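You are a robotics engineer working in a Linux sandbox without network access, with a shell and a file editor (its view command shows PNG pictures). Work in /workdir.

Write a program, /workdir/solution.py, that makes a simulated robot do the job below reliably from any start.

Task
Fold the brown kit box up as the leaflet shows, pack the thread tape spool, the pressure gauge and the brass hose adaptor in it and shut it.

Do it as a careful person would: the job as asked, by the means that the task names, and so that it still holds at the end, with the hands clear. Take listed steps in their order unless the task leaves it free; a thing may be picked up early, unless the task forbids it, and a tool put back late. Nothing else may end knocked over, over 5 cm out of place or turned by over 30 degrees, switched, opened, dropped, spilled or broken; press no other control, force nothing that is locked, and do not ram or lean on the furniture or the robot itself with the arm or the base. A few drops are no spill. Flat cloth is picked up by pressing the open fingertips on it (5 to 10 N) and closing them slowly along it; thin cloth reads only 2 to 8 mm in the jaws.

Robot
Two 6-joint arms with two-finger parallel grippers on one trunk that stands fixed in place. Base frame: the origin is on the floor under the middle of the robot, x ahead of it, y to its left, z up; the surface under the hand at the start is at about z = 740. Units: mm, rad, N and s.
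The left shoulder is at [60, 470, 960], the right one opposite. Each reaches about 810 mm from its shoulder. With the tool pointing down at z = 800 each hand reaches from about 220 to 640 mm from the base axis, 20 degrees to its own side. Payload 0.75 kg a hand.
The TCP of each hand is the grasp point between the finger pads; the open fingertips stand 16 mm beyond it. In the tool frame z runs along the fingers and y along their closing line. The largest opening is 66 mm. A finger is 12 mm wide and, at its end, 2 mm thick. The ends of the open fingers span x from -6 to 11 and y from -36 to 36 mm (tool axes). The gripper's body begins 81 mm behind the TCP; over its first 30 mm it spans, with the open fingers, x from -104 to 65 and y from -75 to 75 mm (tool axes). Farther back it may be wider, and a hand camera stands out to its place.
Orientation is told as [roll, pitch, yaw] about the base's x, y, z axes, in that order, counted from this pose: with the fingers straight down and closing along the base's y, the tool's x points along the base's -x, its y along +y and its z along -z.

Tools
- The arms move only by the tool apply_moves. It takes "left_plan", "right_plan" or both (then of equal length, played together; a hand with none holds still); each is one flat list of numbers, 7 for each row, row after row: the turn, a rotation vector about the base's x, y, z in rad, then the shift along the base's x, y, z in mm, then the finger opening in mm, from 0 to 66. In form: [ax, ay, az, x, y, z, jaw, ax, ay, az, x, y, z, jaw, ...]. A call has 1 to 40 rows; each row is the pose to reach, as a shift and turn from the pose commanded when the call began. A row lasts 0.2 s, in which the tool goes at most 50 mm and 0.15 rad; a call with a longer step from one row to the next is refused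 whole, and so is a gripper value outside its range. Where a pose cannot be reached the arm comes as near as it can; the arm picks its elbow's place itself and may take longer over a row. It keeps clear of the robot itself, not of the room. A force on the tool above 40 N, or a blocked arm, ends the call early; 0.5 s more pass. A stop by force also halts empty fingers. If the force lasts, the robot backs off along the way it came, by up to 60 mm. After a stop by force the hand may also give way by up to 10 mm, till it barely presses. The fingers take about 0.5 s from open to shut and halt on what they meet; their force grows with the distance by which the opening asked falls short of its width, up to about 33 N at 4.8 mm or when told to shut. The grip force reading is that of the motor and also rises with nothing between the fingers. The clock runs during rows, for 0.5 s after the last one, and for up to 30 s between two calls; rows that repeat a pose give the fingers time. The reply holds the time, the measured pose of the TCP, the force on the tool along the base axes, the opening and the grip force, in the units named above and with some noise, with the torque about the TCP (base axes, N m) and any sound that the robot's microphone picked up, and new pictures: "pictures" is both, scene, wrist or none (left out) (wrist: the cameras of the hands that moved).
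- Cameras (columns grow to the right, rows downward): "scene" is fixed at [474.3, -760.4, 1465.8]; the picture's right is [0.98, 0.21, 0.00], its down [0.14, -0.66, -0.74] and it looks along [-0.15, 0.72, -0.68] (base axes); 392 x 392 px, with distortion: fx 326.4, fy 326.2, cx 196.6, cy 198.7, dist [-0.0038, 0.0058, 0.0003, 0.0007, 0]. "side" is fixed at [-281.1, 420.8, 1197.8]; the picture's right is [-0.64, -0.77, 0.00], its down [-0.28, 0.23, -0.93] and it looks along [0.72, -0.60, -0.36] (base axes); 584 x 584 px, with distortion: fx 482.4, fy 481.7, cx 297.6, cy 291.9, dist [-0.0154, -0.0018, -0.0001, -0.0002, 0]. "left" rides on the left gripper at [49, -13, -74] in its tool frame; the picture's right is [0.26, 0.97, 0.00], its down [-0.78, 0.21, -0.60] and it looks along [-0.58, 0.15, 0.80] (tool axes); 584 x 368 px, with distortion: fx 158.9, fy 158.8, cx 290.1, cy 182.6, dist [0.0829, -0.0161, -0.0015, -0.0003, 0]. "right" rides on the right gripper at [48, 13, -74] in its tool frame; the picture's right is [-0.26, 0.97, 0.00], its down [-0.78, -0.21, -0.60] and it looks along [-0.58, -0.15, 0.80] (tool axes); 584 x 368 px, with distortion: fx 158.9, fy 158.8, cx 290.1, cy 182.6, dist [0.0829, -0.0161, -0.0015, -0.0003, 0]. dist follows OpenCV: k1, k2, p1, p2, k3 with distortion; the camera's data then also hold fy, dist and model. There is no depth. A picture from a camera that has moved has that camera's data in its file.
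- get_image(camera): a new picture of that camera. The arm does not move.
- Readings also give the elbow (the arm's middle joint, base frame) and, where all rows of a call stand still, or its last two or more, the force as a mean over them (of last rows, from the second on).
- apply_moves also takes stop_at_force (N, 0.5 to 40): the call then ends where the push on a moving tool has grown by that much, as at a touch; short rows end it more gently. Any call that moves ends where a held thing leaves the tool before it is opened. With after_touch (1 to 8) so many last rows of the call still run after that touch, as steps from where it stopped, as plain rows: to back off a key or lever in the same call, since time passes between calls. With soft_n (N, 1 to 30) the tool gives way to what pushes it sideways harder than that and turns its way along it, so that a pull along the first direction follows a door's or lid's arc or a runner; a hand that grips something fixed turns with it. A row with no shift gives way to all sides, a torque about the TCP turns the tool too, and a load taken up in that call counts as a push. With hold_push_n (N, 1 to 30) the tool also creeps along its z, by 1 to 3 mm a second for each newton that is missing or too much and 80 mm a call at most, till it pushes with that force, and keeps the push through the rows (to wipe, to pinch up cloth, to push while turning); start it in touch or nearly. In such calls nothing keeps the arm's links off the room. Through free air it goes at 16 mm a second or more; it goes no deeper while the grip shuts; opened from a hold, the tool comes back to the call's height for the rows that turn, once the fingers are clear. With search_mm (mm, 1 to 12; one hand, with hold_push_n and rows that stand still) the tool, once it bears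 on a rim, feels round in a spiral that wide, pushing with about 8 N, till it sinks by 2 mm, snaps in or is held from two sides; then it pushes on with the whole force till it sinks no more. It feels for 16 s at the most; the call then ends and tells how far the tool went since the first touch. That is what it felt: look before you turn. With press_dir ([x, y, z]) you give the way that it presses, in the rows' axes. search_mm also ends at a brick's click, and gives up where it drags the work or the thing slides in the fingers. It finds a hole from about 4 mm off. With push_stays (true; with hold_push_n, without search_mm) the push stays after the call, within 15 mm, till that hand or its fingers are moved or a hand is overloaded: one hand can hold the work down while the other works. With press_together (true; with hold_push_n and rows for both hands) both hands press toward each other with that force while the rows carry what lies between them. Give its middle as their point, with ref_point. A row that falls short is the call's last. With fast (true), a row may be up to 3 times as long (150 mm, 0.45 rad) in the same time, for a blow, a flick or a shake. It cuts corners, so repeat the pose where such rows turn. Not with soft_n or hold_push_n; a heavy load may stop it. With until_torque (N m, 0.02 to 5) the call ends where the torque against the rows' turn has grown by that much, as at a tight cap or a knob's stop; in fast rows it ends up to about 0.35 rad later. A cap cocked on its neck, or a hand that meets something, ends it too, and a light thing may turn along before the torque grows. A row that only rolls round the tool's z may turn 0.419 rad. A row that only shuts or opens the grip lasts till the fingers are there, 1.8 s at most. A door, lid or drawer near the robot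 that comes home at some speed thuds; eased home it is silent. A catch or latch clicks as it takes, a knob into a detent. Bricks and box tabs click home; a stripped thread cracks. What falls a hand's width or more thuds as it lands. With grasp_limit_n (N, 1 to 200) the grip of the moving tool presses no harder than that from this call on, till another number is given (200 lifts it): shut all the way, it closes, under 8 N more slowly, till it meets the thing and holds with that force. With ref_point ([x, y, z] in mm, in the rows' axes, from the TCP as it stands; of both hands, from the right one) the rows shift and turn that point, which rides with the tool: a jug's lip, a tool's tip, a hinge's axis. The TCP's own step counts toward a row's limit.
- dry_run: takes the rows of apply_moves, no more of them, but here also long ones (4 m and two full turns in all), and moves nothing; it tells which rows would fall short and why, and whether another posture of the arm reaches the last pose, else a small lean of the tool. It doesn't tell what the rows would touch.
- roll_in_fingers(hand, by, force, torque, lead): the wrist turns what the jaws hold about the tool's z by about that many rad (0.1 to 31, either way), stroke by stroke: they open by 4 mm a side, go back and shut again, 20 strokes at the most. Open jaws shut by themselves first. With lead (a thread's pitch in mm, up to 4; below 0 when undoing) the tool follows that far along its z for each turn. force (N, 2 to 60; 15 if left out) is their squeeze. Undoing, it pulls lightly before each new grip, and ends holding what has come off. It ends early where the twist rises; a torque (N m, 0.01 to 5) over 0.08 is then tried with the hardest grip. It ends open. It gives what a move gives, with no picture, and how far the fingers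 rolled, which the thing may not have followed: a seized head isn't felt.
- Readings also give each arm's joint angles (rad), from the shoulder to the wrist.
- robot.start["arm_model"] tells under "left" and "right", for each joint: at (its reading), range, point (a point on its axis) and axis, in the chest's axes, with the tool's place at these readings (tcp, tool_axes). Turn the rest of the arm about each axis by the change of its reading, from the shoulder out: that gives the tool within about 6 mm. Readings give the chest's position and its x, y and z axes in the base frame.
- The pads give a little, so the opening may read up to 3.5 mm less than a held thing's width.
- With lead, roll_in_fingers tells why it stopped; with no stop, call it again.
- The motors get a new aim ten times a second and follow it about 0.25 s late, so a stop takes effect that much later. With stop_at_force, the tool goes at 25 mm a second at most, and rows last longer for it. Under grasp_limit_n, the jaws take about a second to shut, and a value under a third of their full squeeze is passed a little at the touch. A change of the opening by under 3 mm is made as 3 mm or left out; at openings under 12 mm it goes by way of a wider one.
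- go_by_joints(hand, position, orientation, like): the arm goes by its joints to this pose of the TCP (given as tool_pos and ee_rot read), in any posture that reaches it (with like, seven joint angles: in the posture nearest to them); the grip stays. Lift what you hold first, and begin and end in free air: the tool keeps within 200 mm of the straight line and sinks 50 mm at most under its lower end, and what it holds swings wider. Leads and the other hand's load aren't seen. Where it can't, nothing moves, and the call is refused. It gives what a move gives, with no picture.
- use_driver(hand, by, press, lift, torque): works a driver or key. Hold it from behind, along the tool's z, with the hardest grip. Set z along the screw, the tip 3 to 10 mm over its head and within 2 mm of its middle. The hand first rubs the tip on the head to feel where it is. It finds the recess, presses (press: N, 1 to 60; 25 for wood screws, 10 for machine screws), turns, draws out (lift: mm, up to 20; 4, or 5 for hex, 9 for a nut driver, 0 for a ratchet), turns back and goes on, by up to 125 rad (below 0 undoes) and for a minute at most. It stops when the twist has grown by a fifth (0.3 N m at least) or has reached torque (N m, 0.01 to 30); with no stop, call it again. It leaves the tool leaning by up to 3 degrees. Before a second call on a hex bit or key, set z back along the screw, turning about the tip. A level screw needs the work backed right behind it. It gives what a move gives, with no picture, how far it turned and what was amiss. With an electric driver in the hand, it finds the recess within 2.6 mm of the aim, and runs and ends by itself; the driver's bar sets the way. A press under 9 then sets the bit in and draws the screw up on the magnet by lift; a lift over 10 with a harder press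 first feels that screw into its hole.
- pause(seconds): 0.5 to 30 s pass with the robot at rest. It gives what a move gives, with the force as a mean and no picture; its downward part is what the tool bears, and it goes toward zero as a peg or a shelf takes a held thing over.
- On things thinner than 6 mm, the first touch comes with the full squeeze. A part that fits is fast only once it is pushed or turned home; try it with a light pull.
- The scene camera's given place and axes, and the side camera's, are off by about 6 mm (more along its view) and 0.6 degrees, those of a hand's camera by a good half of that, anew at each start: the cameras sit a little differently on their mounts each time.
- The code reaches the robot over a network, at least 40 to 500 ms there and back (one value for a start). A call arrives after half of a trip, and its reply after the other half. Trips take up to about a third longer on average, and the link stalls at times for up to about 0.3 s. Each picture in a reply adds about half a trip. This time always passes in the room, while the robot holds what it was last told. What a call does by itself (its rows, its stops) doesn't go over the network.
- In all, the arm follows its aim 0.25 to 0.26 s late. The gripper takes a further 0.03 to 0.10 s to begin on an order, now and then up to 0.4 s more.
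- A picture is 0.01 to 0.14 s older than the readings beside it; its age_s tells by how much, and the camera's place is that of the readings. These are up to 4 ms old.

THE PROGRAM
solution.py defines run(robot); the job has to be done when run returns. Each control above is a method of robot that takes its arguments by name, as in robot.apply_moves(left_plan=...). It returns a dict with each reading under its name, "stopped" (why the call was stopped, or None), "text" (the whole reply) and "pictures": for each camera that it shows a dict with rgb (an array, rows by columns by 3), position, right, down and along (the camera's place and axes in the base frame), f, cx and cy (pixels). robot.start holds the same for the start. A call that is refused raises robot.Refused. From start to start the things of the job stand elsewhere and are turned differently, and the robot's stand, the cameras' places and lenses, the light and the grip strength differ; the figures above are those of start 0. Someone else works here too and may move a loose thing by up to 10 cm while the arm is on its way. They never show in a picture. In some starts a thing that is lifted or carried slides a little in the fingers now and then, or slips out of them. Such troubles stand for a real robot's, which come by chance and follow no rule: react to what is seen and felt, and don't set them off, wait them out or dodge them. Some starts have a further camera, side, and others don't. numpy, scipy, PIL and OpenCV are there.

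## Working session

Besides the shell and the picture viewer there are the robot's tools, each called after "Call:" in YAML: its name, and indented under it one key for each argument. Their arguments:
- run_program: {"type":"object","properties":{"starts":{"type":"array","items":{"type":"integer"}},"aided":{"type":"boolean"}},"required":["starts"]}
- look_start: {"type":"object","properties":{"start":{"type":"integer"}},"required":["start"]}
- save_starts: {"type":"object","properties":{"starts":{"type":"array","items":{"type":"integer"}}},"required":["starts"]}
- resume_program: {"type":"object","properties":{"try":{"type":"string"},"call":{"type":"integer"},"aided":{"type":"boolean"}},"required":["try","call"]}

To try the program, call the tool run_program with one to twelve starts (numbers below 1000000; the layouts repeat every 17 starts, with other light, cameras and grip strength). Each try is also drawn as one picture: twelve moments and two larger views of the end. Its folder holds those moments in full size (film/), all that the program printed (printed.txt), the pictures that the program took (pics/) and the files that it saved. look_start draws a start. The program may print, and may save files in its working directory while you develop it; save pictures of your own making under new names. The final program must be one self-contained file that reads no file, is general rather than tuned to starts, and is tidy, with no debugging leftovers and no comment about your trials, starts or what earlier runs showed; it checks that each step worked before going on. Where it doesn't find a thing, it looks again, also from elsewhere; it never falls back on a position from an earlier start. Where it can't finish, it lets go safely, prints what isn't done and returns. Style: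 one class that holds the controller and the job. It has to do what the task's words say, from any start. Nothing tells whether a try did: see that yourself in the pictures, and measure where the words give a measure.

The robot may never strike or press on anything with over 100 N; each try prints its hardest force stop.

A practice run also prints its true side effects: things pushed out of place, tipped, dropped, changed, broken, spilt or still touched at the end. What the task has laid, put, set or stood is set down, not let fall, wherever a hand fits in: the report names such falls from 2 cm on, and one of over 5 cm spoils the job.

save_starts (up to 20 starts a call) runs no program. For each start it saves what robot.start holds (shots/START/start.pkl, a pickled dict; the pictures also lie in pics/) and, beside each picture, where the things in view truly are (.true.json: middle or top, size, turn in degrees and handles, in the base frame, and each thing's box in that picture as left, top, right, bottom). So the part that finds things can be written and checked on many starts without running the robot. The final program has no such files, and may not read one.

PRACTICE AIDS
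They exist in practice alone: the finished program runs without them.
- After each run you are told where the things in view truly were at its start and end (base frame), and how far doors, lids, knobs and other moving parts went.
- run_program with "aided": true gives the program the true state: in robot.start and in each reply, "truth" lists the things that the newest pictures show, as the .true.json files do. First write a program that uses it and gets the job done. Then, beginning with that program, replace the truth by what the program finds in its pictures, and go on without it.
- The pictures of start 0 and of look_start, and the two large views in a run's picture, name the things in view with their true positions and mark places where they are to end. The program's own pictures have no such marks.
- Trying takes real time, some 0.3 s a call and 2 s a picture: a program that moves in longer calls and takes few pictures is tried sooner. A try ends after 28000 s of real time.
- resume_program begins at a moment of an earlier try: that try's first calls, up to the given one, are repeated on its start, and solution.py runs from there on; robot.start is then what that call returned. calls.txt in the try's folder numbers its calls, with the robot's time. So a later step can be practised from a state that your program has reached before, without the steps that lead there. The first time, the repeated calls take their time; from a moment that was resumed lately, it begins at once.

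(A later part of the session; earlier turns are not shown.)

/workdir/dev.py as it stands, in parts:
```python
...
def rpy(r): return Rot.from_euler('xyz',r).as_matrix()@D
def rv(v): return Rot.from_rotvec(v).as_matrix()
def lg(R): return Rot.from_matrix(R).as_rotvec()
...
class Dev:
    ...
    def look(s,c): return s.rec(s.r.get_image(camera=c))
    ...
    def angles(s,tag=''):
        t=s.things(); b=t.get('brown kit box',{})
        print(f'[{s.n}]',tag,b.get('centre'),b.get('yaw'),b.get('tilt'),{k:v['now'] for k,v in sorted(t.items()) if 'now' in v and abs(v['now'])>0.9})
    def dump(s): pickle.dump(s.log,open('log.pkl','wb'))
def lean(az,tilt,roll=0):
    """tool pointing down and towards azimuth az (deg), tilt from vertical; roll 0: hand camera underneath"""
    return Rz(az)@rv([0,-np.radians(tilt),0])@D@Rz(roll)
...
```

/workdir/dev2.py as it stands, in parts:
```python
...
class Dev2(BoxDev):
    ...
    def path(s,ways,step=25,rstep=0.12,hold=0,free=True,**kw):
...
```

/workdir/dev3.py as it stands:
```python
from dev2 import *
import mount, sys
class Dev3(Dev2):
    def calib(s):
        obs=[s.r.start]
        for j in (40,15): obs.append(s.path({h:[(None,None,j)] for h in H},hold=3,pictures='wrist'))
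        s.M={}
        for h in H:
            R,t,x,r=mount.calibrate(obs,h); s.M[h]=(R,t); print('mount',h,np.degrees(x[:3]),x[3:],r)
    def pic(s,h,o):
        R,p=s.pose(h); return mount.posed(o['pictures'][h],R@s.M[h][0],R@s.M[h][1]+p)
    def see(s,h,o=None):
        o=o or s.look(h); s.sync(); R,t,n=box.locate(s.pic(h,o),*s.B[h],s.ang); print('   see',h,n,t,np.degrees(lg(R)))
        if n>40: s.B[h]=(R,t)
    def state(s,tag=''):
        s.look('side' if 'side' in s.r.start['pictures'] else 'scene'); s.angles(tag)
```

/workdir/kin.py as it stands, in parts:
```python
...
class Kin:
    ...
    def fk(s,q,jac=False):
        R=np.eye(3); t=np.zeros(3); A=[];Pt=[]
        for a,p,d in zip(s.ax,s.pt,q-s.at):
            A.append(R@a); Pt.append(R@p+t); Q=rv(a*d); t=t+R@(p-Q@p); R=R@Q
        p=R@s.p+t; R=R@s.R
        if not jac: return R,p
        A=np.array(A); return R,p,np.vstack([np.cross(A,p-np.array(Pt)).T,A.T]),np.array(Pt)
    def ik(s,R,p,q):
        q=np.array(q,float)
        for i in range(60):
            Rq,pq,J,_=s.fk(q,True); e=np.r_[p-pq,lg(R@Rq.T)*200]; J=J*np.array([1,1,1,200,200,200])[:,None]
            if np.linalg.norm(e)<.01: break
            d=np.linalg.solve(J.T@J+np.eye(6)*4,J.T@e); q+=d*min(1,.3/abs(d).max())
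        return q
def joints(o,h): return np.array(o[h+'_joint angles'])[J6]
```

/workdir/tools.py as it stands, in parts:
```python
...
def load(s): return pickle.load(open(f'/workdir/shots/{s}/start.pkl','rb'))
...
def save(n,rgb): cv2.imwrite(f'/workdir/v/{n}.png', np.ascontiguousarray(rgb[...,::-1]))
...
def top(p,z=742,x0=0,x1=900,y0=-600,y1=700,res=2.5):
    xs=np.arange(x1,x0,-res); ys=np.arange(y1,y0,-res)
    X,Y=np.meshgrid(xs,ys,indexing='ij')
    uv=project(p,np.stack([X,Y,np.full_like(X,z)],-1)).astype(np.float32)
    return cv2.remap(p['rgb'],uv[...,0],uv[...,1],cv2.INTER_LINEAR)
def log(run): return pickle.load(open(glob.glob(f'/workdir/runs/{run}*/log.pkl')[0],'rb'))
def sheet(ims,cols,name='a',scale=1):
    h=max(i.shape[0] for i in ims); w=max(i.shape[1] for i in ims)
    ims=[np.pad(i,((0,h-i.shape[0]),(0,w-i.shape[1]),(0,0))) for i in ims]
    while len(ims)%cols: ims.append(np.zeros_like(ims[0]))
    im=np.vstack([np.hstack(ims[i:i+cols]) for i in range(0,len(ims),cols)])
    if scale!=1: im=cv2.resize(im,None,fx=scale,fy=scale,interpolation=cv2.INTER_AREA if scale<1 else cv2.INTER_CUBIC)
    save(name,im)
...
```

Call:
run_program:
  starts: [9]
  aided: true

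```text
start 9: the program ran to its end; ended at 86 s after 31 calls; force stops 0; side effects: kit box left side is still touched; picture: runs/011_start9/film.png
truly, at the start (base frame, mm): brown kit box middle [432.0, 16.0, 741.0], turned -5.0 degrees; thread tape spool middle [454.0, -380.0, 749.0], turned 156.0 degrees; brown kit box inside top [432.0, 17.0, 743.0], turned -5.0 degrees; pressure gauge middle [481.0, -247.0, 750.0], turned -133.0 degrees; brass hose adaptor middle [342.0, -387.0, 751.0], turned -171.0 degrees; brown kit box left side middle [325.0, 26.0, 741.0], turned to -0.0 degrees (shut 90.0, open 0.0); brown kit box left front ear middle [317.0, -66.0, 741.0], turned to -0.0 degrees (shut 90.0, open 0.0); brown kit box left back ear middle [334.0, 117.0, 741.0], turned to 0.0 degrees (shut 90.0, open 0.0); brown kit box front wall middle [423.0, -76.0, 741.0], turned to -0.0 degrees (shut 90.0, open 0.0); brown kit box inner wall middle [418.0, -133.0, 741.0], turned to -0.0 degrees (shut 90.0, open 0.0); brown kit box back wall middle [441.0, 108.0, 741.0], turned to -0.0 degrees (shut 90.0, open 0.0); brown kit box wall top middle [421.0, -105.0, 741.0], turned to -0.0 degrees (shut 90.0, open 0.0); brown kit box left lid wing middle [354.0, 206.0, 741.0], turned to 0.0 degrees (shut 90.0, open 0.0); brown kit box lid middle [449.0, 194.0, 741.0], turned to -0.0 degrees (shut 90.0, open 0.0); brown kit box right side middle [539.0, 6.0, 741.0], turned to -0.0 degrees (shut 90.0, open 0.0); brown kit box right front ear middle [530.0, -86.0, 741.0], turned to -0.0 degrees (shut 90.0, open 0.0)
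truly, at the end (base frame, mm): brown kit box middle [457.0, 50.0, 741.0], turned -5.0 degrees; thread tape spool middle [454.0, -380.0, 749.0], turned 156.0 degrees; brown kit box inside top [457.0, 52.0, 743.0], turned -5.0 degrees; pressure gauge middle [481.0, -247.0, 750.0], turned -133.0 degrees; brass hose adaptor middle [342.0, -387.0, 751.0], turned -171.0 degrees; brown kit box left side middle [350.0, 59.0, 741.0], turned to -0.0 degrees (shut 90.0, open 0.0); brown kit box left front ear middle [343.0, -28.0, 759.0], turned to 36.0 degrees (shut 90.0, open 0.0); brown kit box left back ear middle [357.0, 150.0, 742.0], turned to 0.5 degrees (shut 90.0, open 0.0); brown kit box inner wall middle [444.0, -99.0, 742.0], turned to -0.0 degrees (shut 90.0, open 0.0); brown kit box wall top middle [447.0, -71.0, 742.0], turned to -0.0 degrees (shut 90.0, open 0.0); brown kit box front wall middle [449.0, -42.0, 742.0], turned to 0.0 degrees (shut 90.0, open 0.0); brown kit box back wall middle [464.0, 142.0, 741.0], turned to 0.0 degrees (shut 90.0, open 0.0); brown kit box left lid wing middle [376.0, 240.0, 742.0], turned to 0.0 degrees (shut 90.0, open 0.0); brown kit box lid middle [471.0, 229.0, 741.0], turned to -0.0 degrees (shut 90.0, open 0.0); brown kit box right side middle [563.0, 41.0, 741.0], turned to -0.0 degrees (shut 90.0, open 0.0); brown kit box right front ear middle [556.0, -51.0, 742.0], turned to 0.0 degrees (shut 90.0, open 0.0)
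truly, parts that move: brown kit box left side turns from 90 (shut) to 0 (open) degrees: -0 at the start, -0 to -0 on the way, -0 at the end; brown kit box left front ear turns from 90 (shut) to 0 (open) degrees: -0 at the start, -0 to 95.1 on the way, 36 at the end; brown kit box left back ear turns from 90 (shut) to 0 (open) degrees: 0 at the start, 0 to 0.6 on the way, 0.5 at the end; brown kit box front wall turns from 90 (shut) to 0 (open) degrees: -0 at the start, -0 to 0.2 on the way, 0 at the end; brown kit box inner wall turns from 90 (shut) to 0 (open) degrees: -0 at the start, -0 to -0 on the way, -0 at the end; brown kit box back wall turns from 90 (shut) to 0 (open) degrees: -0 at the start, -0 to 0.2 on the way, 0 at the end; brown kit box wall top turns from 90 (shut) to 0 (open) degrees: -0 at the start, -0 to -0 on the way, -0 at the end; brown kit box left lid wing turns from 90 (shut) to 0 (open) degrees: 0 at the start, 0 to 0 on the way, 0 at the end
```

```bash
cd /workdir && tail -n +12 runs/011*/out.txt
```

```text
[12] right want [-102 -131    8] tip [-103.4 -134.2    6.3] F [-3.8 -1.7  3.5] jaw 15.0
   see right 168 [445.4   1.3 745.5] [ 0.7  0.2 -6.9]
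== state 13
[14] right want [-102.  -104.    23.5] tip [ -95.7 -115.8   16.5] F [ -1.5 -10.8  -3.2] jaw 16.5
[14] lift [444.0, 9.0, 741.0] -3.0 0 {'left front ear': 18.0}
[15] right want [-102.   -93.5   36. ] tip [ -90.3 -105.8   32.9] F [ -2.1 -15.3   3.8] jaw 16.7
[15] lift [447.0, 13.0, 741.0] -1.0 0 {'left front ear': 35.4}
[16] right want [-102 -130   40] tip [-101.5 -128.3   38.5] F [ 3.9  5.7 -3.5] jaw 15.0
[16] back [447.0, 13.0, 742.0] -1.0 0 {'left front ear': 14.0}
[17] right want [-102 -105    3] tip [ -97.8 -115.2   -1.5] F [ -5.8 -17.2   7.1] jaw 16.7
[17] under [448.0, 14.0, 741.0] -1.0 0 {'left front ear': 7.7}
[18] right want [-102  -85   20] tip [-97.6 -87.6  16.9] F [-0.5 -2.3 -2.6] jaw 15.2
[18] push [451.0, 18.0, 742.0] 1.0 0 {'left front ear': 45.3}
[19] right want [-102 -110   10] tip [-101.4 -109.4    8.7] F [ 3.2  5.9 -3.6] jaw 15.0
[19] rel [451.0, 18.0, 742.0] 1.0 0 {'left front ear': 21.6}
[20] right want [-102  -70   25] tip [-99.4 -71.2  22.4] F [-3.7 -7.7  1.7] jaw 15.2
[20] push [451.0, 18.0, 742.0] 1.0 0 {'left front ear': 64.2}
[21] right want [-102 -110   15] tip [-101.3 -108.7   13.3] F [ 4.5  5.7 -3.6] jaw 15.0
[21] rel [451.0, 18.0, 742.0] 1.0 0 {'left front ear': 27.9}
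[22] right want [-102  -58   25] tip [-98.9 -60.3  21.8] F [-3.4 -7.9  1.7] jaw 15.4
[22] push [451.0, 18.0, 742.0] 1.0 0 {'left front ear': 86.8}
[23] right want [-102 -110   15] tip [-100.2 -108.1   12.9] F [ 3.1  6.9 -3.9] jaw 15.0
[23] rel [451.0, 17.0, 742.0] 1.0 0 {'left front ear': 28.2}
[24] right want [-102  -45   25] tip [-99.4 -54.5  20.1] F [ -6.9 -18.9  10.5] jaw 18.5
[24] push [452.0, 18.0, 741.0] 1.0 0 {'left front ear': 95.1}
  stopped: stopped in row 4 (right hand): the held thing left the tool; the commanded pose is now the measured one []
[25] right want [-102 -110   15] tip [-99.7 -69.6  16.9] F [-1.3 -2.3 -1.2] jaw 15.2
[25] rel [452.0, 18.0, 742.0] 1.0 0 {'left front ear': 63.2}
[26] right want [-102  -30   25] tip [-99.9 -33.   22.3] F [-3.7 -8.4  1.4] jaw 15.6
[26] push [458.0, 37.0, 742.0] -2.0 0 {'left front ear': 89.8}
[27] right want [-102 -110   15] tip [-102.1 -108.2   14.2] F [ 3.7  6.8 -4.2] jaw 15.2
[27] rel [453.0, 28.0, 742.0] -1.0 0 {'left front ear': 22.5}
[28] right want [-102  -15   20] tip [-101.   -18.4   16. ] F [-3.6 -9.   1.1] jaw 15.4
[28] push [458.0, 49.0, 742.0] -4.0 0 {'left front ear': 87.5}
[29] right want [-102 -110   10] tip [-103.2 -110.8    9.4] F [ 2.2  2.9 -5. ] jaw 15.2
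[29] rel [457.0, 50.0, 742.0] -5.0 0 {'left front ear': 36.0}
[30] late [457.0, 50.0, 741.0] -5.0 0 {'left front ear': 36.0}
```

```bash
cd /workdir && cat > solution.py <<'EOF'
import sys,os; sys.path.insert(0,'/workdir')
from dev3 import *
def run(robot):
    sys.stdout=open('out.txt','w')
    d=Dev3(robot,'/workdir/runs/011_start9/state13.pkl')
    try:
        RR=lean(90,25,90); J=0; s=1 if RR[2,1]<0 else -1; PT=(4.3,0,16)
        go=lambda pts,**k:d.to('right',RR,[[-102,y,z] for y,z in pts],J,PT,**{**dict(step=4,free=False),**k})
        arc=lambda r,A:[(-63.3-r*np.cos(np.radians(a)),r*np.sin(np.radians(a))) for a in A]
        go([(-134,12)],hold=3)
        go([(-131,-3),(-114,-2),(-114,-2)]+arc(48,(10,20,30)),pictures='wrist'); d.angles('lift')
        go(arc(48,(40,50)),pictures='wrist'); d.angles('lift')
        go([(-130,40)],pictures='wrist'); d.angles('back')
        go([(-130,4),(-112,4)],pictures='wrist'); d.angles('under')
        for y,z in ((-85,22),(-70,30),(-58,35),(-45,35),(-30,30),(-15,20)):
            go([(-100,12),(y,z)],step=8,pictures='wrist'); d.angles('push')
            go([(-100,z),(-130,15)],step=8,pictures='wrist'); d.angles('rel')
        robot.pause(seconds=20); d.look('right'); d.angles('late')
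    finally: d.dump(); sys.stdout.flush()
EOF
```

```text
(no output)
```

Call:
resume_program:
  try: "011_start9"
  call: 13
  aided: true

```text
start 9: the program ran to its end; ended at 94 s after 19 calls; force stops 0; side effects: kit box left side is still touched; picture: runs/012_start9/film.png
truly, at the start (base frame, mm): brown kit box middle [432.0, 16.0, 741.0], turned -5.0 degrees; thread tape spool middle [454.0, -380.0, 749.0], turned 156.0 degrees; brown kit box inside top [432.0, 17.0, 743.0], turned -5.0 degrees; pressure gauge middle [481.0, -247.0, 750.0], turned -133.0 degrees; brass hose adaptor middle [342.0, -387.0, 751.0], turned -171.0 degrees; brown kit box left side middle [325.0, 26.0, 741.0], turned to -0.0 degrees (shut 90.0, open 0.0); brown kit box left front ear middle [317.0, -66.0, 741.0], turned to -0.0 degrees (shut 90.0, open 0.0); brown kit box left back ear middle [334.0, 117.0, 741.0], turned to 0.0 degrees (shut 90.0, open 0.0); brown kit box front wall middle [423.0, -76.0, 741.0], turned to -0.0 degrees (shut 90.0, open 0.0); brown kit box inner wall middle [418.0, -133.0, 741.0], turned to -0.0 degrees (shut 90.0, open 0.0); brown kit box back wall middle [441.0, 108.0, 741.0], turned to -0.0 degrees (shut 90.0, open 0.0); brown kit box wall top middle [421.0, -105.0, 741.0], turned to -0.0 degrees (shut 90.0, open 0.0); brown kit box left lid wing middle [354.0, 206.0, 741.0], turned to 0.0 degrees (shut 90.0, open 0.0); brown kit box lid middle [449.0, 194.0, 741.0], turned to -0.0 degrees (shut 90.0, open 0.0); brown kit box right side middle [539.0, 6.0, 741.0], turned to -0.0 degrees (shut 90.0, open 0.0); brown kit box right front ear middle [530.0, -86.0, 741.0], turned to -0.0 degrees (shut 90.0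, open 0.0)
truly, at the end (base frame, mm): brown kit box middle [463.0, 36.0, 741.0], turned 5.0 degrees; thread tape spool middle [454.0, -380.0, 749.0], turned 156.0 degrees; brown kit box inside top [463.0, 38.0, 743.0], turned 5.0 degrees; pressure gauge middle [481.0, -247.0, 750.0], turned -133.0 degrees; brass hose adaptor middle [342.0, -387.0, 751.0], turned -171.0 degrees; brown kit box left back ear middle [348.0, 117.0, 742.0], turned to 0.6 degrees (shut 90.0, open 0.0); brown kit box left side middle [356.0, 26.0, 741.0], turned to -0.0 degrees (shut 90.0, open 0.0); brown kit box left front ear middle [365.0, -65.0, 750.0], turned to 16.6 degrees (shut 90.0, open 0.0); brown kit box back wall middle [454.0, 128.0, 741.0], turned to 0.1 degrees (shut 90.0, open 0.0); brown kit box left lid wing middle [350.0, 208.0, 742.0], turned to 0.0 degrees (shut 90.0, open 0.0); brown kit box inner wall middle [477.0, -113.0, 742.0], turned to -0.0 degrees (shut 90.0, open 0.0); brown kit box wall top middle [474.0, -85.0, 742.0], turned to -0.0 degrees (shut 90.0, open 0.0); brown kit box front wall middle [472.0, -56.0, 742.0], turned to 0.1 degrees (shut 90.0, open 0.0); brown kit box lid middle [446.0, 214.0, 742.0], turned to -0.0 degrees (shut 90.0, open 0.0); brown kit box right back ear middle [561.0, 137.0, 742.0], turned to 0.0 degrees (shut 90.0, open 0.0); brown kit box right side middle [570.0, 46.0, 742.0], turned to -0.0 degrees (shut 90.0, open 0.0)
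truly, parts that move: brown kit box left side turns from 90 (shut) to 0 (open) degrees: -0 at the start, -0.1 to -0 on the way, -0 at the end; brown kit box left front ear turns from 90 (shut) to 0 (open) degrees: -0 at the start, -0 to 39.3 on the way, 16.6 at the end; brown kit box left back ear turns from 90 (shut) to 0 (open) degrees: 0 at the start, 0 to 0.6 on the way, 0.6 at the end; brown kit box front wall turns from 90 (shut) to 0 (open) degrees: -0 at the start, -0 to 0.2 on the way, 0.1 at the end; brown kit box inner wall turns from 90 (shut) to 0 (open) degrees: -0 at the start, -0 to -0 on the way, -0 at the end; brown kit box back wall turns from 90 (shut) to 0 (open) degrees: -0 at the start, -0 to 0.1 on the way, 0.1 at the end; brown kit box wall top turns from 90 (shut) to 0 (open) degrees: -0 at the start, -0 to -0 on the way, -0 at the end; brown kit box left lid wing turns from 90 (shut) to 0 (open) degrees: 0 at the start, 0 to 0 on the way, 0 at the end
```

```bash
cd /workdir && cat runs/012*/out.txt
```

```text
[14] right want [-102 -134   12] tip [-100.4 -132.2   11.8] F [ 3.3  5.3 -4.5] jaw 0.0
[15] right want [-102.  -104.9   24. ] tip [ -95.6 -117.2   16.4] F [ -0.7 -10.2  -3.1] jaw 0.0
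[15] lift [443.0, 8.0, 741.0] -3.0 0 {'left front ear': 18.0}
[16] right want [-102.   -94.2   36.8] tip [ -92.  -105.2   35.5] F [ -2.7 -14.5   5.4] jaw 0.0
[16] lift [446.0, 11.0, 741.0] -2.0 0 {'left front ear': 39.3}
[17] right want [-102 -130   40] tip [-100.6 -128.8   39.3] F [ 4.4  5.3 -3.9] jaw 0.0
[17] back [446.0, 11.0, 742.0] -2.0 0 {'left front ear': 16.1}
[18] right want [-102 -112    4] tip [-100.6 -119.7    0.3] F [ -5.5 -15.5   4.5] jaw 0.0
[18] under [446.0, 11.0, 741.0] -2.0 0 {'left front ear': 11.4}
[19] right want [-102  -85   22] tip [ -85.9 -108.5   12.8] F [ -3.5 -23.4   6.6] jaw 0.0
[19] push [455.0, 23.0, 741.0] 1.0 0 {'left front ear': 23.8}
[20] right want [-102 -130   15] tip [-100.6 -128.9   14.2] F [ 3.5  5.2 -3.9] jaw 0.0
[20] rel [454.0, 20.0, 742.0] 0.0 0 {'left front ear': 17.6}
[21] right want [-102  -70   30] tip [-76.5 -96.1  22.1] F [ -4.1 -26.9  11.7] jaw 0.0
[21] push [465.0, 41.0, 741.0] 6.0 0 {'left front ear': 26.6}
[22] right want [-102 -130   15] tip [-100.6 -129.8   14.7] F [ 4.   5.  -5.2] jaw 0.0
[22] rel [464.0, 39.0, 741.0] 5.0 0 {'left front ear': 16.7}
[23] right want [-102  -58   35] tip [-101.   -57.2   33.3] F [-3.8 -5.7  0.8] jaw 0.0
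[23] push [464.0, 38.0, 741.0] 5.0 0 {'left front ear': 16.7}
[24] right want [-102 -130   15] tip [-101.8 -128.4   13.2] F [ 1.9  2.9 -0. ] jaw 0.0
[24] rel [464.0, 38.0, 741.0] 5.0 0 {'left front ear': 16.7}
[25] right want [-102  -45   35] tip [-99.8 -44.7  33.3] F [-3.  -6.   1.4] jaw 0.0
[25] push [464.0, 38.0, 741.0] 5.0 0 {'left front ear': 16.7}
[26] right want [-102 -130   15] tip [-100.8 -128.9   14.9] F [ 1.  2. -0.] jaw 0.0
[26] rel [464.0, 37.0, 741.0] 5.0 0 {'left front ear': 16.7}
[27] right want [-102  -30   30] tip [-100.   -29.3   28.3] F [-4.1 -6.4  1.9] jaw 0.0
[27] push [463.0, 37.0, 741.0] 5.0 0 {'left front ear': 16.6}
[28] right want [-102 -130   15] tip [-100.2 -129.5   15.8] F [ 3.4  4.2 -2.9] jaw 0.0
[28] rel [463.0, 37.0, 741.0] 5.0 0 {'left front ear': 16.6}
[29] right want [-102  -15   20] tip [-100.2  -14.6   18. ] F [-3.7 -7.   1.7] jaw 0.0
[29] push [463.0, 37.0, 741.0] 5.0 0 {'left front ear': 16.6}
[30] right want [-102 -130   15] tip [-100.3 -129.2   14.1] F [ 4.   5.2 -4.3] jaw 0.0
[30] rel [463.0, 36.0, 741.0] 5.0 0 {'left front ear': 16.6}
[31] late [463.0, 36.0, 741.0] 5.0 0 {'left front ear': 16.6}
```

```bash
cd /workdir && cat > solution.py <<'EOF'
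import sys,os; sys.path.insert(0,'/workdir')
from dev3 import *
def run(robot):
    sys.stdout=open('out.txt','w')
    d=Dev3(robot,'/workdir/runs/011_start9/state13.pkl')
    try:
        RR=lean(90,25,90); J=0; s=1 if RR[2,1]<0 else -1; PT=(4.3,0,16)
        go=lambda pts,**k:d.to('right',RR,[[-102,y,z] for y,z in pts],J,PT,**{**dict(step=4,free=False),**k})
        arc=lambda r,A:[(-63.3-r*np.cos(np.radians(a)),r*np.sin(np.radians(a))) for a in A]
        go([(-134,12)],hold=3)
        go([(-131,-3),(-114,-2),(-114,-2)]+arc(49,(10,20,30,40,50,60,70)),pictures='wrist'); d.angles('lift')
        go([(-130,50)],pictures='wrist'); d.angles('back'); d.see('right')
        go([(-130,8),(-110,8)],pictures='wrist'); d.angles('under')
        go(arc(44,(20,35,50,65)),pictures='wrist'); d.angles('push')
        go([(-130,30)],pictures='wrist'); d.angles('back'); d.see('right'); 
        for y,z in ((-66,35),(-54,35),(-42,32),(-30,25),(-22,14)):
            go([(-110,15),(-85,33),(y,max(z,30)),(y,z)],step=8,pictures='wrist'); d.angles('push')
            go([(y-15,30),(-100,30),(-130,15)],step=8,pictures='wrist'); d.angles('rel')
        robot.pause(seconds=20); d.look('right'); d.angles('late')
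    finally: d.dump(); sys.stdout.flush()
EOF
```

```text
(no output)
```

Call:
resume_program:
  try: "011_start9"
  call: 13
  aided: true

```text
start 9: the program ran to its end; ended at 101 s after 20 calls; force stops 0; side effects: kit box left side is still touched; picture: runs/013_start9/film.png
truly, at the start (base frame, mm): brown kit box middle [432.0, 16.0, 741.0], turned -5.0 degrees; thread tape spool middle [454.0, -380.0, 749.0], turned 156.0 degrees; brown kit box inside top [432.0, 17.0, 743.0], turned -5.0 degrees; pressure gauge middle [481.0, -247.0, 750.0], turned -133.0 degrees; brass hose adaptor middle [342.0, -387.0, 751.0], turned -171.0 degrees; brown kit box left side middle [325.0, 26.0, 741.0], turned to -0.0 degrees (shut 90.0, open 0.0); brown kit box left front ear middle [317.0, -66.0, 741.0], turned to -0.0 degrees (shut 90.0, open 0.0); brown kit box left back ear middle [334.0, 117.0, 741.0], turned to 0.0 degrees (shut 90.0, open 0.0); brown kit box front wall middle [423.0, -76.0, 741.0], turned to -0.0 degrees (shut 90.0, open 0.0); brown kit box inner wall middle [418.0, -133.0, 741.0], turned to -0.0 degrees (shut 90.0, open 0.0); brown kit box back wall middle [441.0, 108.0, 741.0], turned to -0.0 degrees (shut 90.0, open 0.0); brown kit box wall top middle [421.0, -105.0, 741.0], turned to -0.0 degrees (shut 90.0, open 0.0); brown kit box left lid wing middle [354.0, 206.0, 741.0], turned to 0.0 degrees (shut 90.0, open 0.0); brown kit box lid middle [449.0, 194.0, 741.0], turned to -0.0 degrees (shut 90.0, open 0.0); brown kit box right side middle [539.0, 6.0, 741.0], turned to -0.0 degrees (shut 90.0, open 0.0); brown kit box right front ear middle [530.0, -86.0, 741.0], turned to -0.0 degrees (shut 90.0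, open 0.0)
truly, at the end (base frame, mm): brown kit box middle [449.0, 14.0, 742.0], turned 0.0 degrees; thread tape spool middle [454.0, -380.0, 749.0], turned 156.0 degrees; brown kit box inside top [449.0, 16.0, 743.0], turned 0.0 degrees; pressure gauge middle [481.0, -247.0, 750.0], turned -133.0 degrees; brass hose adaptor middle [342.0, -387.0, 751.0], turned -171.0 degrees; brown kit box left back ear middle [342.0, 106.0, 742.0], turned to 0.6 degrees (shut 90.0, open 0.0); brown kit box left side middle [342.0, 14.0, 741.0], turned to -0.0 degrees (shut 90.0, open 0.0); brown kit box left front ear middle [342.0, -51.0, 771.0], turned to 85.5 degrees (shut 90.0, open 0.0); brown kit box inner wall middle [449.0, -135.0, 742.0], turned to -0.0 degrees (shut 90.0, open 0.0); brown kit box wall top middle [449.0, -107.0, 742.0], turned to -0.0 degrees (shut 90.0, open 0.0); brown kit box back wall middle [449.0, 107.0, 741.0], turned to 0.1 degrees (shut 90.0, open 0.0); brown kit box front wall middle [449.0, -78.0, 742.0], turned to 0.1 degrees (shut 90.0, open 0.0); brown kit box left lid wing middle [353.0, 197.0, 742.0], turned to 0.0 degrees (shut 90.0, open 0.0); brown kit box lid middle [449.0, 194.0, 742.0], turned to -0.1 degrees (shut 90.0, open 0.0); brown kit box right back ear middle [556.0, 106.0, 742.0], turned to 0.0 degrees (shut 90.0, open 0.0); brown kit box right front ear middle [556.0, -78.0, 742.0], turned to -0.0 degrees (shut 90.0, open 0.0)
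truly, parts that move: brown kit box left side turns from 90 (shut) to 0 (open) degrees: -0 at the start, -0 to -0 on the way, -0 at the end; brown kit box left front ear turns from 90 (shut) to 0 (open) degrees: -0 at the start, -0 to 163.4 on the way, 85.5 at the end; brown kit box left back ear turns from 90 (shut) to 0 (open) degrees: 0 at the start, 0 to 0.6 on the way, 0.6 at the end; brown kit box front wall turns from 90 (shut) to 0 (open) degrees: -0 at the start, -0 to 0.2 on the way, 0.1 at the end; brown kit box inner wall turns from 90 (shut) to 0 (open) degrees: -0 at the start, -0 to -0 on the way, -0 at the end; brown kit box back wall turns from 90 (shut) to 0 (open) degrees: -0 at the start, -0 to 0.1 on the way, 0.1 at the end; brown kit box wall top turns from 90 (shut) to 0 (open) degrees: -0 at the start, -0 to -0 on the way, -0 at the end; brown kit box left lid wing turns from 90 (shut) to 0 (open) degrees: 0 at the start, 0 to 0 on the way, 0 at the end
```

```bash
cd /workdir && cat runs/013*/out.txt
```

```text
[14] right want [-102 -134   12] tip [-100.2 -132.7   12. ] F [ 3.5  4.7 -3.9] jaw 0.0
[15] right want [-102.   -80.1   46. ] tip [-94.9 -75.4  55.8] F [-3.8 -8.4 13. ] jaw 0.0
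[15] lift [445.0, 11.0, 742.0] -2.0 0 {'left front ear': 74.1}
[16] right want [-102 -130   50] tip [-101.9 -128.6   49.4] F [ 3.4  5.4 -2.8] jaw 0.0
[16] back [445.0, 11.0, 742.0] -2.0 0 {'left front ear': 35.6}
   see right 150 [450.6   9.3 745.9] [ 0.9  0.  -4.5]
[18] right want [-102 -110    8] tip [ -99.2 -109.3    8.2] F [-3.4 -6.3  1.9] jaw 0.0
[18] under [445.0, 11.0, 741.0] -2.0 0 {'left front ear': 41.3}
[19] right want [-102.   -81.9   39.9] tip [-100.3  -82.2   36.8] F [-2.2 -3.5 -0.8] jaw 0.0
[19] push [446.0, 10.0, 742.0] -2.0 0 {'left front ear': 72.6}
[20] right want [-102 -130   30] tip [-101.1 -128.4   29. ] F [ 4.3  5.9 -4.1] jaw 0.0
[20] back [446.0, 10.0, 742.0] -2.0 0 {'left front ear': 37.4}
   see right 143 [450.5   8.9 744.8] [ 0.7 -0.  -4.5]
[22] right want [-102  -66   35] tip [-98.6 -66.   32.7] F [-3.9 -6.   2.6] jaw 0.0
[22] push [449.0, 15.0, 742.0] 0.0 0 {'left front ear': 87.0}
[23] right want [-102 -130   15] tip [-100.6 -128.    14.1] F [ 3.8  5.8 -3.4] jaw 0.0
[23] rel [449.0, 15.0, 742.0] 0.0 0 {'left front ear': 43.1}
[24] right want [-102  -54   35] tip [-99.9 -55.4  32. ] F [-3.6 -7.3  1.7] jaw 0.0
[24] push [449.0, 15.0, 742.0] 0.0 0 {'left front ear': 104.8}
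[25] right want [-102 -130   15] tip [-101.3 -128.8   13.8] F [ 4.2  5.1 -4. ] jaw 0.0
[25] rel [449.0, 15.0, 742.0] 0.0 0 {'left front ear': 52.6}
[26] right want [-102  -42   32] tip [-99.1 -43.6  29. ] F [-4.4 -7.8  1.6] jaw 0.0
[26] push [449.0, 15.0, 742.0] 0.0 0 {'left front ear': 124.7}
[27] right want [-102 -130   15] tip [-101.  -128.7   13.8] F [ 3.9  5.4 -4.4] jaw 0.0
[27] rel [449.0, 15.0, 742.0] 0.0 0 {'left front ear': 64.1}
[28] right want [-102  -30   25] tip [-99.  -29.3  24. ] F [-2.  -4.7  3.4] jaw 0.0
[28] push [449.0, 15.0, 742.0] 0.0 0 {'left front ear': 145.0}
[29] right want [-102 -130   15] tip [-101.1 -128.5   14.1] F [ 4.3  6.  -4.9] jaw 0.0
[29] rel [449.0, 15.0, 742.0] 0.0 0 {'left front ear': 74.8}
[30] right want [-102  -22   14] tip [-99.9 -19.6  13.5] F [-3.5 -3.7  4. ] jaw 0.0
[30] push [449.0, 15.0, 741.0] 0.0 0 {'left front ear': 163.4}
[31] right want [-102 -130   15] tip [-100.3 -128.5   14.3] F [ 4.5  5.1 -3.3] jaw 0.0
[31] rel [449.0, 14.0, 742.0] 0.0 0 {'left front ear': 85.6}
[32] late [449.0, 14.0, 742.0] 0.0 0 {'left front ear': 85.5}
```

```bash
cd /workdir
python3 -c "
from tools import *
s=load(9); p=s['pictures']['side']['rgb']
a=cv2.resize(load(0)['pictures']['side']['rgb'][60:260,130:420],None,fx=3,fy=3,interpolation=cv2.INTER_CUBIC)
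a=(255*(a/255.)**.6).astype(np.uint8)
save('b',a)
ims=[]
for k in range(17):
    s=load(k); im=top(s['pictures']['scene'],742,100,850,-520,680,4.)
    im=np.ascontiguousarray(im); cv2.putText(im,str(k),(3,14),0,.5,(255,255,0),1)
    cv2.circle(im,(int((680-20)/4),int((850-415)/4)),2,(255,0,0),-1); ims.append(im)
sheet(ims,5)"
```

```text
(no output)
```

View /workdir/v/a.png

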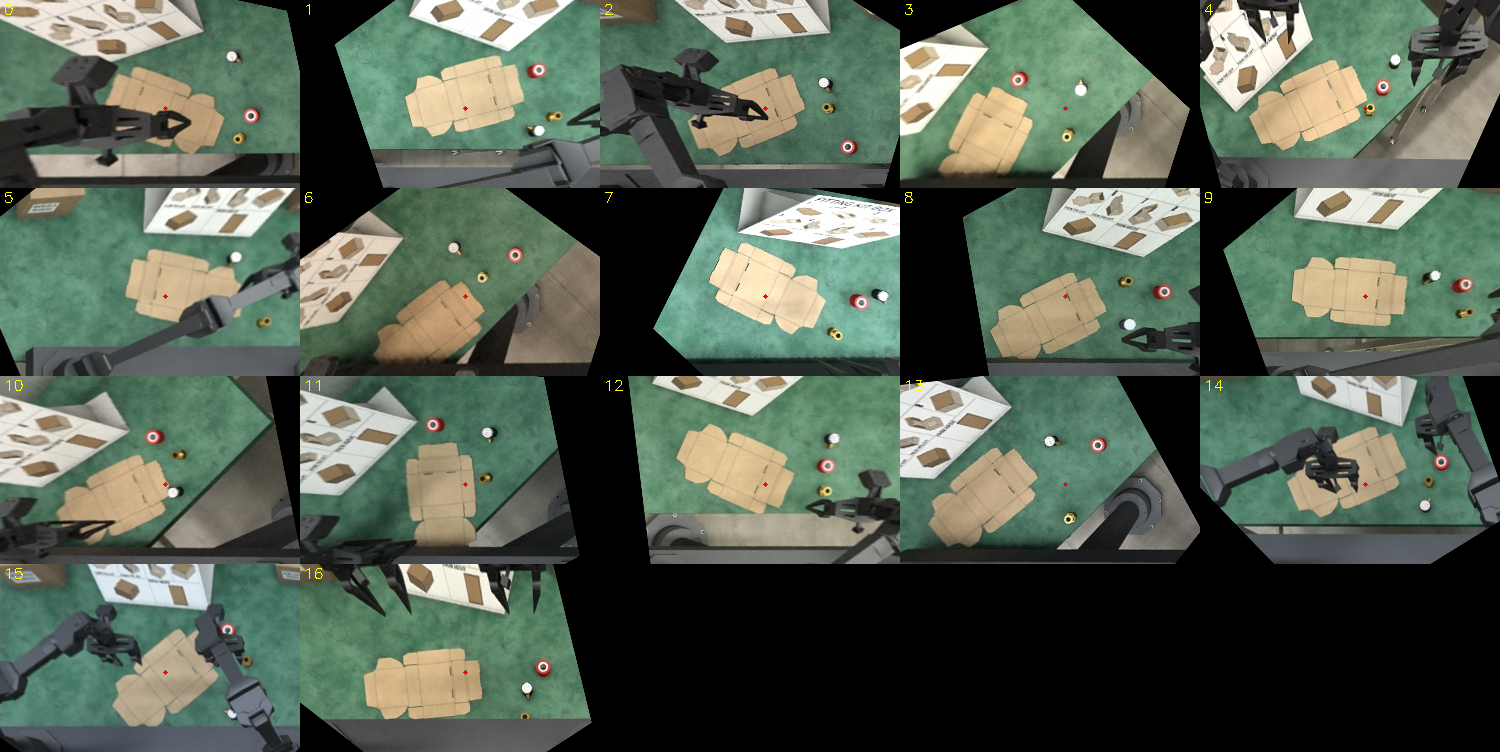

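View /workdir/v/b.png

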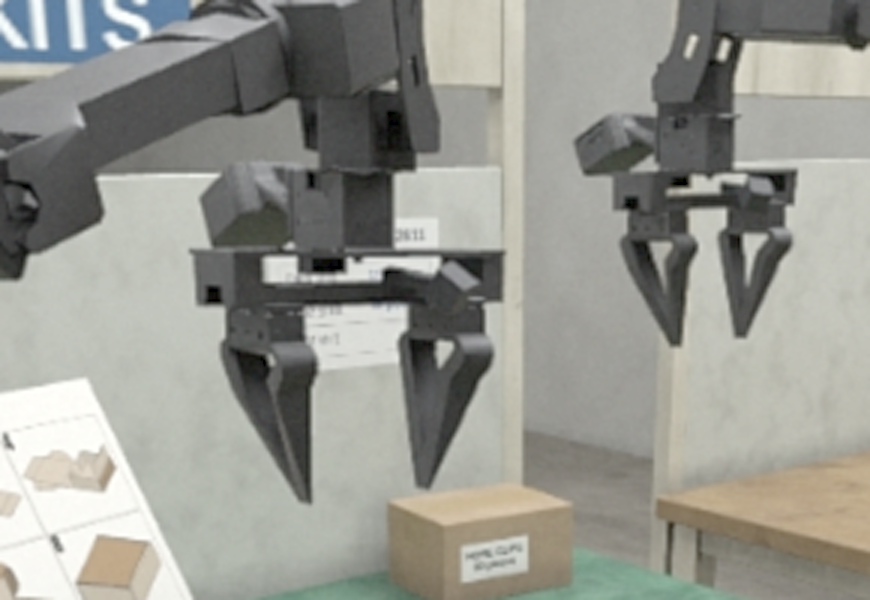

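```bash
cd /workdir && python3 -c "
from tools import *
from kin import *
np.set_printoptions(precision=3,suppress=True,linewidth=200)
for k in (9,3):
  s=load(k)
  print(s['chest position'],s['chest axes'])
  for h in ('left','right'):
    K=Kin(s,h); R,p,J,P=K.fk(np.zeros(6),True)
    if k==9 or h=='left': print(h,'tcp',p,'\n',R.T,'\n',np.c_[P,J[3:].T,K.rng])
print(list(s.keys()))
"; grep -h "out of reach" -r runs/*/printed.txt runs/*/out.txt | cut -c1-330 | head -5
```

```text
[-0.2, -0.1, 960.0] [[1.0, -0.0002, 0.0], [0.0002, 1.0, 0.0], [0.0, 0.0, 1.0]]
left tcp [ 119.45   469.942 1759.682] 
 [[ 1.    -0.001  0.001]
 [ 0.001  1.    -0.   ]
 [-0.001  0.     1.   ]] 
 [[  59.894  469.888  911.9      0.       0.      -1.      -3.054    3.054]
 [  59.894  469.888  960.       0.       1.       0.      -1.815    1.222]
 [ 119.408  469.884 1260.008    0.       1.      -0.       0.035    3.107]
 [ 119.479  469.927 1460.074    0.      -0.      -1.      -3.054    3.054]
 [ 119.494  469.882 1560.02     0.       1.      -0.      -1.833    2.199]
 [ 119.475  469.926 1664.752   -0.      -0.      -1.      -3.054    3.054]]
right tcp [ 119.176 -470.112 1759.807] 
 [[ 1.     0.001  0.001]
 [-0.001  1.    -0.   ]
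 [-0.001  0.     1.   ]] 
 [[  59.706 -470.112  912.       0.       0.       1.      -3.054    3.054]
 [  59.706 -470.112  960.       0.       1.       0.      -1.815    1.222]
 [ 119.216 -470.114 1260.031    0.       1.       0.       0.035    3.107]
 [ 119.22  -470.112 1460.1      0.      -0.       1.      -3.054    3.054]
 [ 119.24  -470.147 1560.076    0.       1.      -0.      -1.833    2.199]
 [ 119.225 -470.16  1664.793    0.       0.       1.      -3.054    3.054]]
[0.1, -0.0, 959.8] [[1.0, 0.0, 0.0], [0.0, 1.0, 0.0], [0.0, 0.0, 1.0]]
left tcp [ 119.729  469.979 1759.586] 
 [[ 1.    -0.001  0.001]
 [ 0.001  1.    -0.   ]
 [-0.001  0.     1.   ]] 
 [[  60.1    470.     911.8      0.       0.      -1.      -3.054    3.054]
 [  60.1    470.     959.8      0.       1.       0.      -1.815    1.222]
 [ 119.697  469.957 1259.841    0.       1.      -0.       0.035    3.107]
 [ 119.711  470.033 1459.831    0.      -0.      -1.      -3.054    3.054]
 [ 119.715  470.025 1559.846    0.       1.      -0.      -1.833    2.199]
 [ 119.786  470.048 1664.669    0.      -0.      -1.      -3.054    3.054]]
['stopped', 'text', 'time_s', 'left_tool_pos', 'left_ee_rot', 'left_force', 'left_ft_torque', 'left_opening', 'left_finger_force', 'left_joint angles', 'left_elbow', 'right_tool_pos', 'right_ee_rot', 'right_force', 'right_ft_torque', 'right_opening', 'right_finger_force', 'right_joint angles', 'right_elbow', 'chest position', 'chest axes', 'pictures', 'arm_model']
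  stopped: None ['right hand out of reach, approached as far as the arm can: row 2 (row 2: joint 2 at its end (1 is at the shoulder); short by 11.0 mm and 0.0 rad)']
```

```bash
cd /workdir && cat > an3.py <<'EOF'
from tools import *
from kin import *
from dev import *
np.set_printoptions(precision=1,suppress=True,linewidth=200)
for run in ('008_start2','008_start8','008_start9'):
    L=log(run)
    for h in ('left','right'):
        K=Kin(L[0],h); A=[];b=[]; last=None; qs=[]
        for i,o in enumerate(L[1:],1):
            if 'cmd' not in o or h+'_tool_pos' not in o: continue
            q=joints(o,h); qp=joints(L[i-1],h)
            if abs(q-qp).max()<.05 or 'out of reach' in o['text']: continue
            R,p=o['cmd'][h]; qc=K.ik(R,p,q); qr=K.ik(rpy(o[h+'_ee_rot']),np.array(o[h+'_tool_pos']),q)
            R0,p0=L[i-1]['cmd'][h] if 'cmd' in L[i-1] else (R,p)
            qb=K.ik(rv(lg(R0@R.T)*.15)@R,p+(p0-p)*.15,q); sd=np.clip((qc-qb)/.01,-1,1)
            _,_,J,P=K.fk(q,True)
            qs.append((qc-qr,sd,J,P,q))
        # model: Cartesian offset (unknown start command) + play + gravity-like terms
        def fit(grav,load):
            A=[];b=[]
            for e,sd,J,P,q in qs:
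                W=np.diag([1,1,1,200,200,200])
                r2=np.linalg.norm((P[4]-P[1])[:2])/500; r3=np.linalg.norm((P[4]-P[2])[:2])/300
                cols=[np.eye(6)[:,:3],J*sd/1000]
                if grav: cols+=[J[:,[1]]*r2/1000,J[:,[2]]*r3/1000,J/1000]
                if load: cols+=[J[:,[1]]*sd[1]*(r2-.9)/1000]
                A.append(W@np.hstack(cols)); b.append(W@J@e)
            A=np.vstack(A);b=np.concatenate(b); x=np.linalg.solve(A.T@A+np.eye(A.shape[1])*1e-3,A.T@b); r=(b-A@x).reshape(-1,6)
            print(run,h,len(qs),x,'rms',r.std(0))
        fit(0,0); fit(1,1)
EOF
python3 an3.py
```

```text
008_start2 left 25 [ 3.4 -3.9  2.6  4.4  9.   8.1  2.3 -0.2  5.5] rms [1.4 1.2 2.5 1.2 0.9 0.7]
008_start2 left 25 [  0.2  -2.4 -10.7   3.9  12.1   8.5   2.    2.    4.3 -10.6  35.4  -2.  -16.2 -33.5  -1.6  -0.7   4.1   2.3] rms [1.1 0.8 1.3 0.7 0.7 0.7]
008_start2 right 25 [ 1.8  2.7 11.1  4.9 12.4  8.1  3.7 -5.6  5.6] rms [1.8 1.8 4.  1.7 1.2 0.7]
008_start2 right 25 [  0.6  -0.5  -6.    4.5  11.3   8.6   3.3   3.8   4.2 -23.8 -24.4   1.2  -4.9  24.5   1.5  -6.6   2.6  17.1] rms [1.3 0.9 1.6 0.6 0.6 0.6]
008_start8 left 25 [ 2.5 -3.8  1.6  4.1  8.9  6.8  2.6 -0.5  6. ] rms [0.9 1.2 2.5 1.3 0.8 0.6]
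008_start8 left 25 [ -1.2  -0.5 -10.6   3.6  13.1   8.6   2.6   2.1   5.4 -15.2  17.   -1.3  -7.6 -23.3  -1.7  -0.8   6.2   5.5] rms [0.7 0.7 1.7 0.8 0.5 0.6]
008_start8 right 25 [ 1.6  3.6  8.6  3.9 12.8  8.1  4.5 -1.8  6.7] rms [1.3 1.5 3.4 1.4 0.7 0.9]
008_start8 right 25 [  0.2   1.2  -9.7   3.4  12.6   8.2   4.    2.7   5.2 -17.5  -3.2   0.2 -18.2   6.1   0.    0.2   5.3  12.3] rms [0.9 1.  1.2 0.6 0.5 0.8]
008_start9 left 25 [ 3.1 -4.6  2.6  4.   8.6  7.5  2.1 -0.6  7.1] rms [1.3 1.4 2.9 1.3 1.  0.8]
008_start9 left 25 [  0.4  -1.9 -10.9   3.6  11.2   8.4   2.3   2.3   6.5 -22.   35.   -0.2  -3.1 -33.9  -0.7  -5.3   6.4  12.9] rms [0.9 1.1 1.4 0.8 0.7 0.8]
008_start9 right 25 [ 1.   3.7 10.8  3.8 12.6  7.3  1.9 -2.8  8.7] rms [1.3 2.  3.6 1.5 0.9 1. ]
008_start9 right 25 [ -1.    1.1  -8.9   3.4  11.6   6.7   1.4   2.4   6.5 -18.4  10.2   0.4 -16.7  -9.2  -0.5   1.3   3.1  15.4] rms [1.1 1.2 1.4 0.7 0.6 1. ]
```

```bash
cd /workdir && cat > an4.py <<'EOF'
from tools import *
from kin import *
from dev import *
np.set_printoptions(precision=2,suppress=True,linewidth=200)
for runs,h in ((('008_start9','009','010','011','012','013'),'right'),(('008_start9',),'left'),(('008_start2',),'right'),(('008_start8',),'left')):
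    K=Kin(log(runs[0])[0],h); E=[];T=[];Js=[];G=[]
    for run in runs:
        L=log(run)
        for o in L[1:]:
            if 'cmd' not in o or h+'_tool_pos' not in o: continue
            if o['stopped'] or 'out of reach' in o['text']: break
            q=joints(o,h); R,p=o['cmd'][h]; qc=K.ik(R,p,q); qr=K.ik(rpy(o[h+'_ee_rot']),np.array(o[h+'_tool_pos']),q)
            _,_,J,P=K.fk(q,True); w=np.r_[np.array(o[h+'_force'])/1000,o[h+'_ft_torque']]
            E.append(qc-qr);T.append(-J.T@w);Js.append(np.linalg.inv(J)[:,:3]); 
    E,T,Js=map(np.array,(E,T,Js)); n=len(E)
    # E = T/k + Jinv@off + const
    A=np.zeros((n,6,15))
    for j in range(6): A[:,j,j]=T[:,j]; A[:,j,6+j]=1
    A[:,:,12:]=Js; x=np.linalg.lstsq(A.reshape(-1,15),E.ravel(),rcond=None)[0]
    print(h,n,'k',1/x[:6],'const',x[6:12]*1000,'off',x[12:],'res',(E-A@x).std(0)*1000,'T med',np.median(abs(T),0))
EOF
python3 an4.py
```

```text
right 137 k [  80.46  166.25  240.68  192.19 1516.69   14.4 ] const [  2.82 -20.    -7.26   1.16   3.38   5.21] off [-1.02 -0.9  -7.4 ] res [5.2  9.87 4.77 6.17 5.71 6.49] T med [0.23 0.48 1.7  0.17 0.77 0.06]
left 54 k [  212.83  1242.26   290.1   -145.06 12276.84    15.75] const [  3.04 -15.32  -8.68  -1.97   0.29  12.33] off [  0.75   0.05 -11.58] res [2.31 8.29 3.93 3.9  3.66 4.97] T med [0.21 0.24 1.15 0.13 0.7  0.05]
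right 54 k [  221.61  -211.03   280.99   166.85 -2636.12    26.06] const [  4.11 -22.8   -6.41   1.04   1.76   7.54] off [ 1.05 -1.93 -6.38] res [3.09 9.16 3.33 2.83 3.84 3.29] T med [0.14 0.23 1.33 0.08 0.78 0.05]
left 54 k [  193.96   245.96   255.7   -913.45 -1152.7     12.75] const [  0.93 -14.43 -10.5   -1.72   0.44   8.46] off [ -0.12   0.94 -10.68] res [3.04 8.34 3.92 5.47 4.   6.15] T med [0.14 0.24 1.04 0.07 0.77 0.03]
```

```bash
cd /workdir && cat > an4.py <<'EOF'
from tools import *
from kin import *
from dev import *
np.set_printoptions(precision=2,suppress=True,linewidth=200)
h='right'; K=Kin(log('009')[0],h); rows=[]
for run in ('009','010','011','012','013'):
    L=log(run)
    for o in L[1:]:
        if 'cmd' not in o or h+'_tool_pos' not in o: continue
        if o['stopped'] or 'out of reach' in o['text']: break
        q=joints(o,h); R,p=o['cmd'][h]; qc=K.ik(R,p+[0,0,7],q); qr=K.ik(rpy(o[h+'_ee_rot']),np.array(o[h+'_tool_pos']),q)
        if p[2]>850: continue
        _,_,J,P=K.fk(q,True); F=np.array(o[h+'_force']); T=np.array(o[h+'_ft_torque'])
        rows.append((qc-qr,-J[:3].T@F/1000,-J[3:].T@T,F,T))
E,TF,TT,F,T=map(np.array,zip(*rows))
for j in range(6):
    A=np.c_[TF[:,j],TT[:,j],np.ones(len(E))]; x=np.linalg.lstsq(A,E[:,j]*1000,rcond=None)[0]; print(j,x,'res',(E[:,j]*1000-A@x).std(),'sd',E[:,j].std()*1000,TF[:,j].std(),TT[:,j].std())
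for r in rows[::5]: print(r[0]*1000,r[3],r[4])
EOF
python3 an4.py
```

```text
0 [ 12.42 -25.19   2.72] res 5.793498163810171 sd 14.50121509475074 1.0080416620301011 0.05734314659154691
1 [  7.14  29.49 -21.5 ] res 8.095866513010565 sd 12.719918339252308 1.3536579245065807 0.1617800041564032
2 [4.67 2.47 0.53] res 3.049138730038142 sd 12.03252852303353 2.522902087527759 0.16178000415640317
3 [ 0.82 17.46  6.7 ] res 7.858004337006814 sd 8.010231534832014 0.3809090543183539 0.0745723195862457
4 [ 1.46 17.9  -2.35] res 4.244742003873458 sd 4.91009811317317 1.0542057243442764 0.15227386145273833
5 [-8179.52    73.4     -0.54] res 7.926353482684102 sd 10.59217643879588 0.000271565434910325 0.07082369192830047
[ -2.64 -10.64   7.59  16.34  -4.79 -11.64] [0.3 1.2 3.8] [-0.11  0.12  0.  ]
[ 12.32 -41.65 -10.73  13.65  -0.11  -4.92] [ 0.5 -3.2 -5.4] [-0.05 -0.09 -0.02]
[ -2.84 -35.75   2.09   3.95   1.71  -2.76] [ 3.5  5.5 -4.4] [-0.05  0.13  0.03]
[ -1.78 -37.92  11.35  10.22  -8.92  -6.  ] [ 3.8  5.3 -3.9] [-0.05  0.12  0.02]
[  5.65  -9.96 -16.32   5.59   9.2    3.19] [-3.8 -7.1  1.5] [ 0.07 -0.13  0.04]
[ -4.48 -11.58   6.3    6.72  -2.13  -2.49] [0.1 1.5 2.2] [-0.03  0.13 -0.02]
[ 25.11 -12.42 -25.23   8.59  -0.01  14.7 ] [ -7.8 -16.5   6.9] [-0.03 -0.17  0.09]
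[ 13.31 -14.07 -13.19  -6.09  -0.03  20.89] [-4.3 -7.5  1.6] [ 0.05 -0.11 -0.02]
[ 38.51 -24.8  -23.24   3.58  -9.48  19.21] [ -4.4 -14.1   5.2] [-0.07  0.05  0.14]
[ 75.43 -12.42 -30.1   28.81  -9.08   5.13] [ -7.3 -26.4  11.4] [-0.13 -0.07  0.08]
[ -2.06 -18.7    7.74   7.82  -2.29  -5.41] [1.2 1.9 0. ] [-0.02  0.11 -0.02]
[ -0.62 -36.34  12.14  18.02  -7.17 -14.31] [ 4.   4.3 -3.9] [-0.02  0.01 -0.05]
[ -2.87 -35.92   6.22   1.81  -0.44   0.75] [ 4.7  5.6 -4. ] [-0.02  0.1   0.  ]
[ 11.44 -13.24 -12.82  -4.23   1.99  22.61] [-5.  -7.5  1.5] [ 0.01 -0.11  0.04]
[ -2.06 -36.89  10.53  10.64  -2.83 -10.26] [ 4.9  4.8 -3.2] [0.02 0.13 0.01]
```

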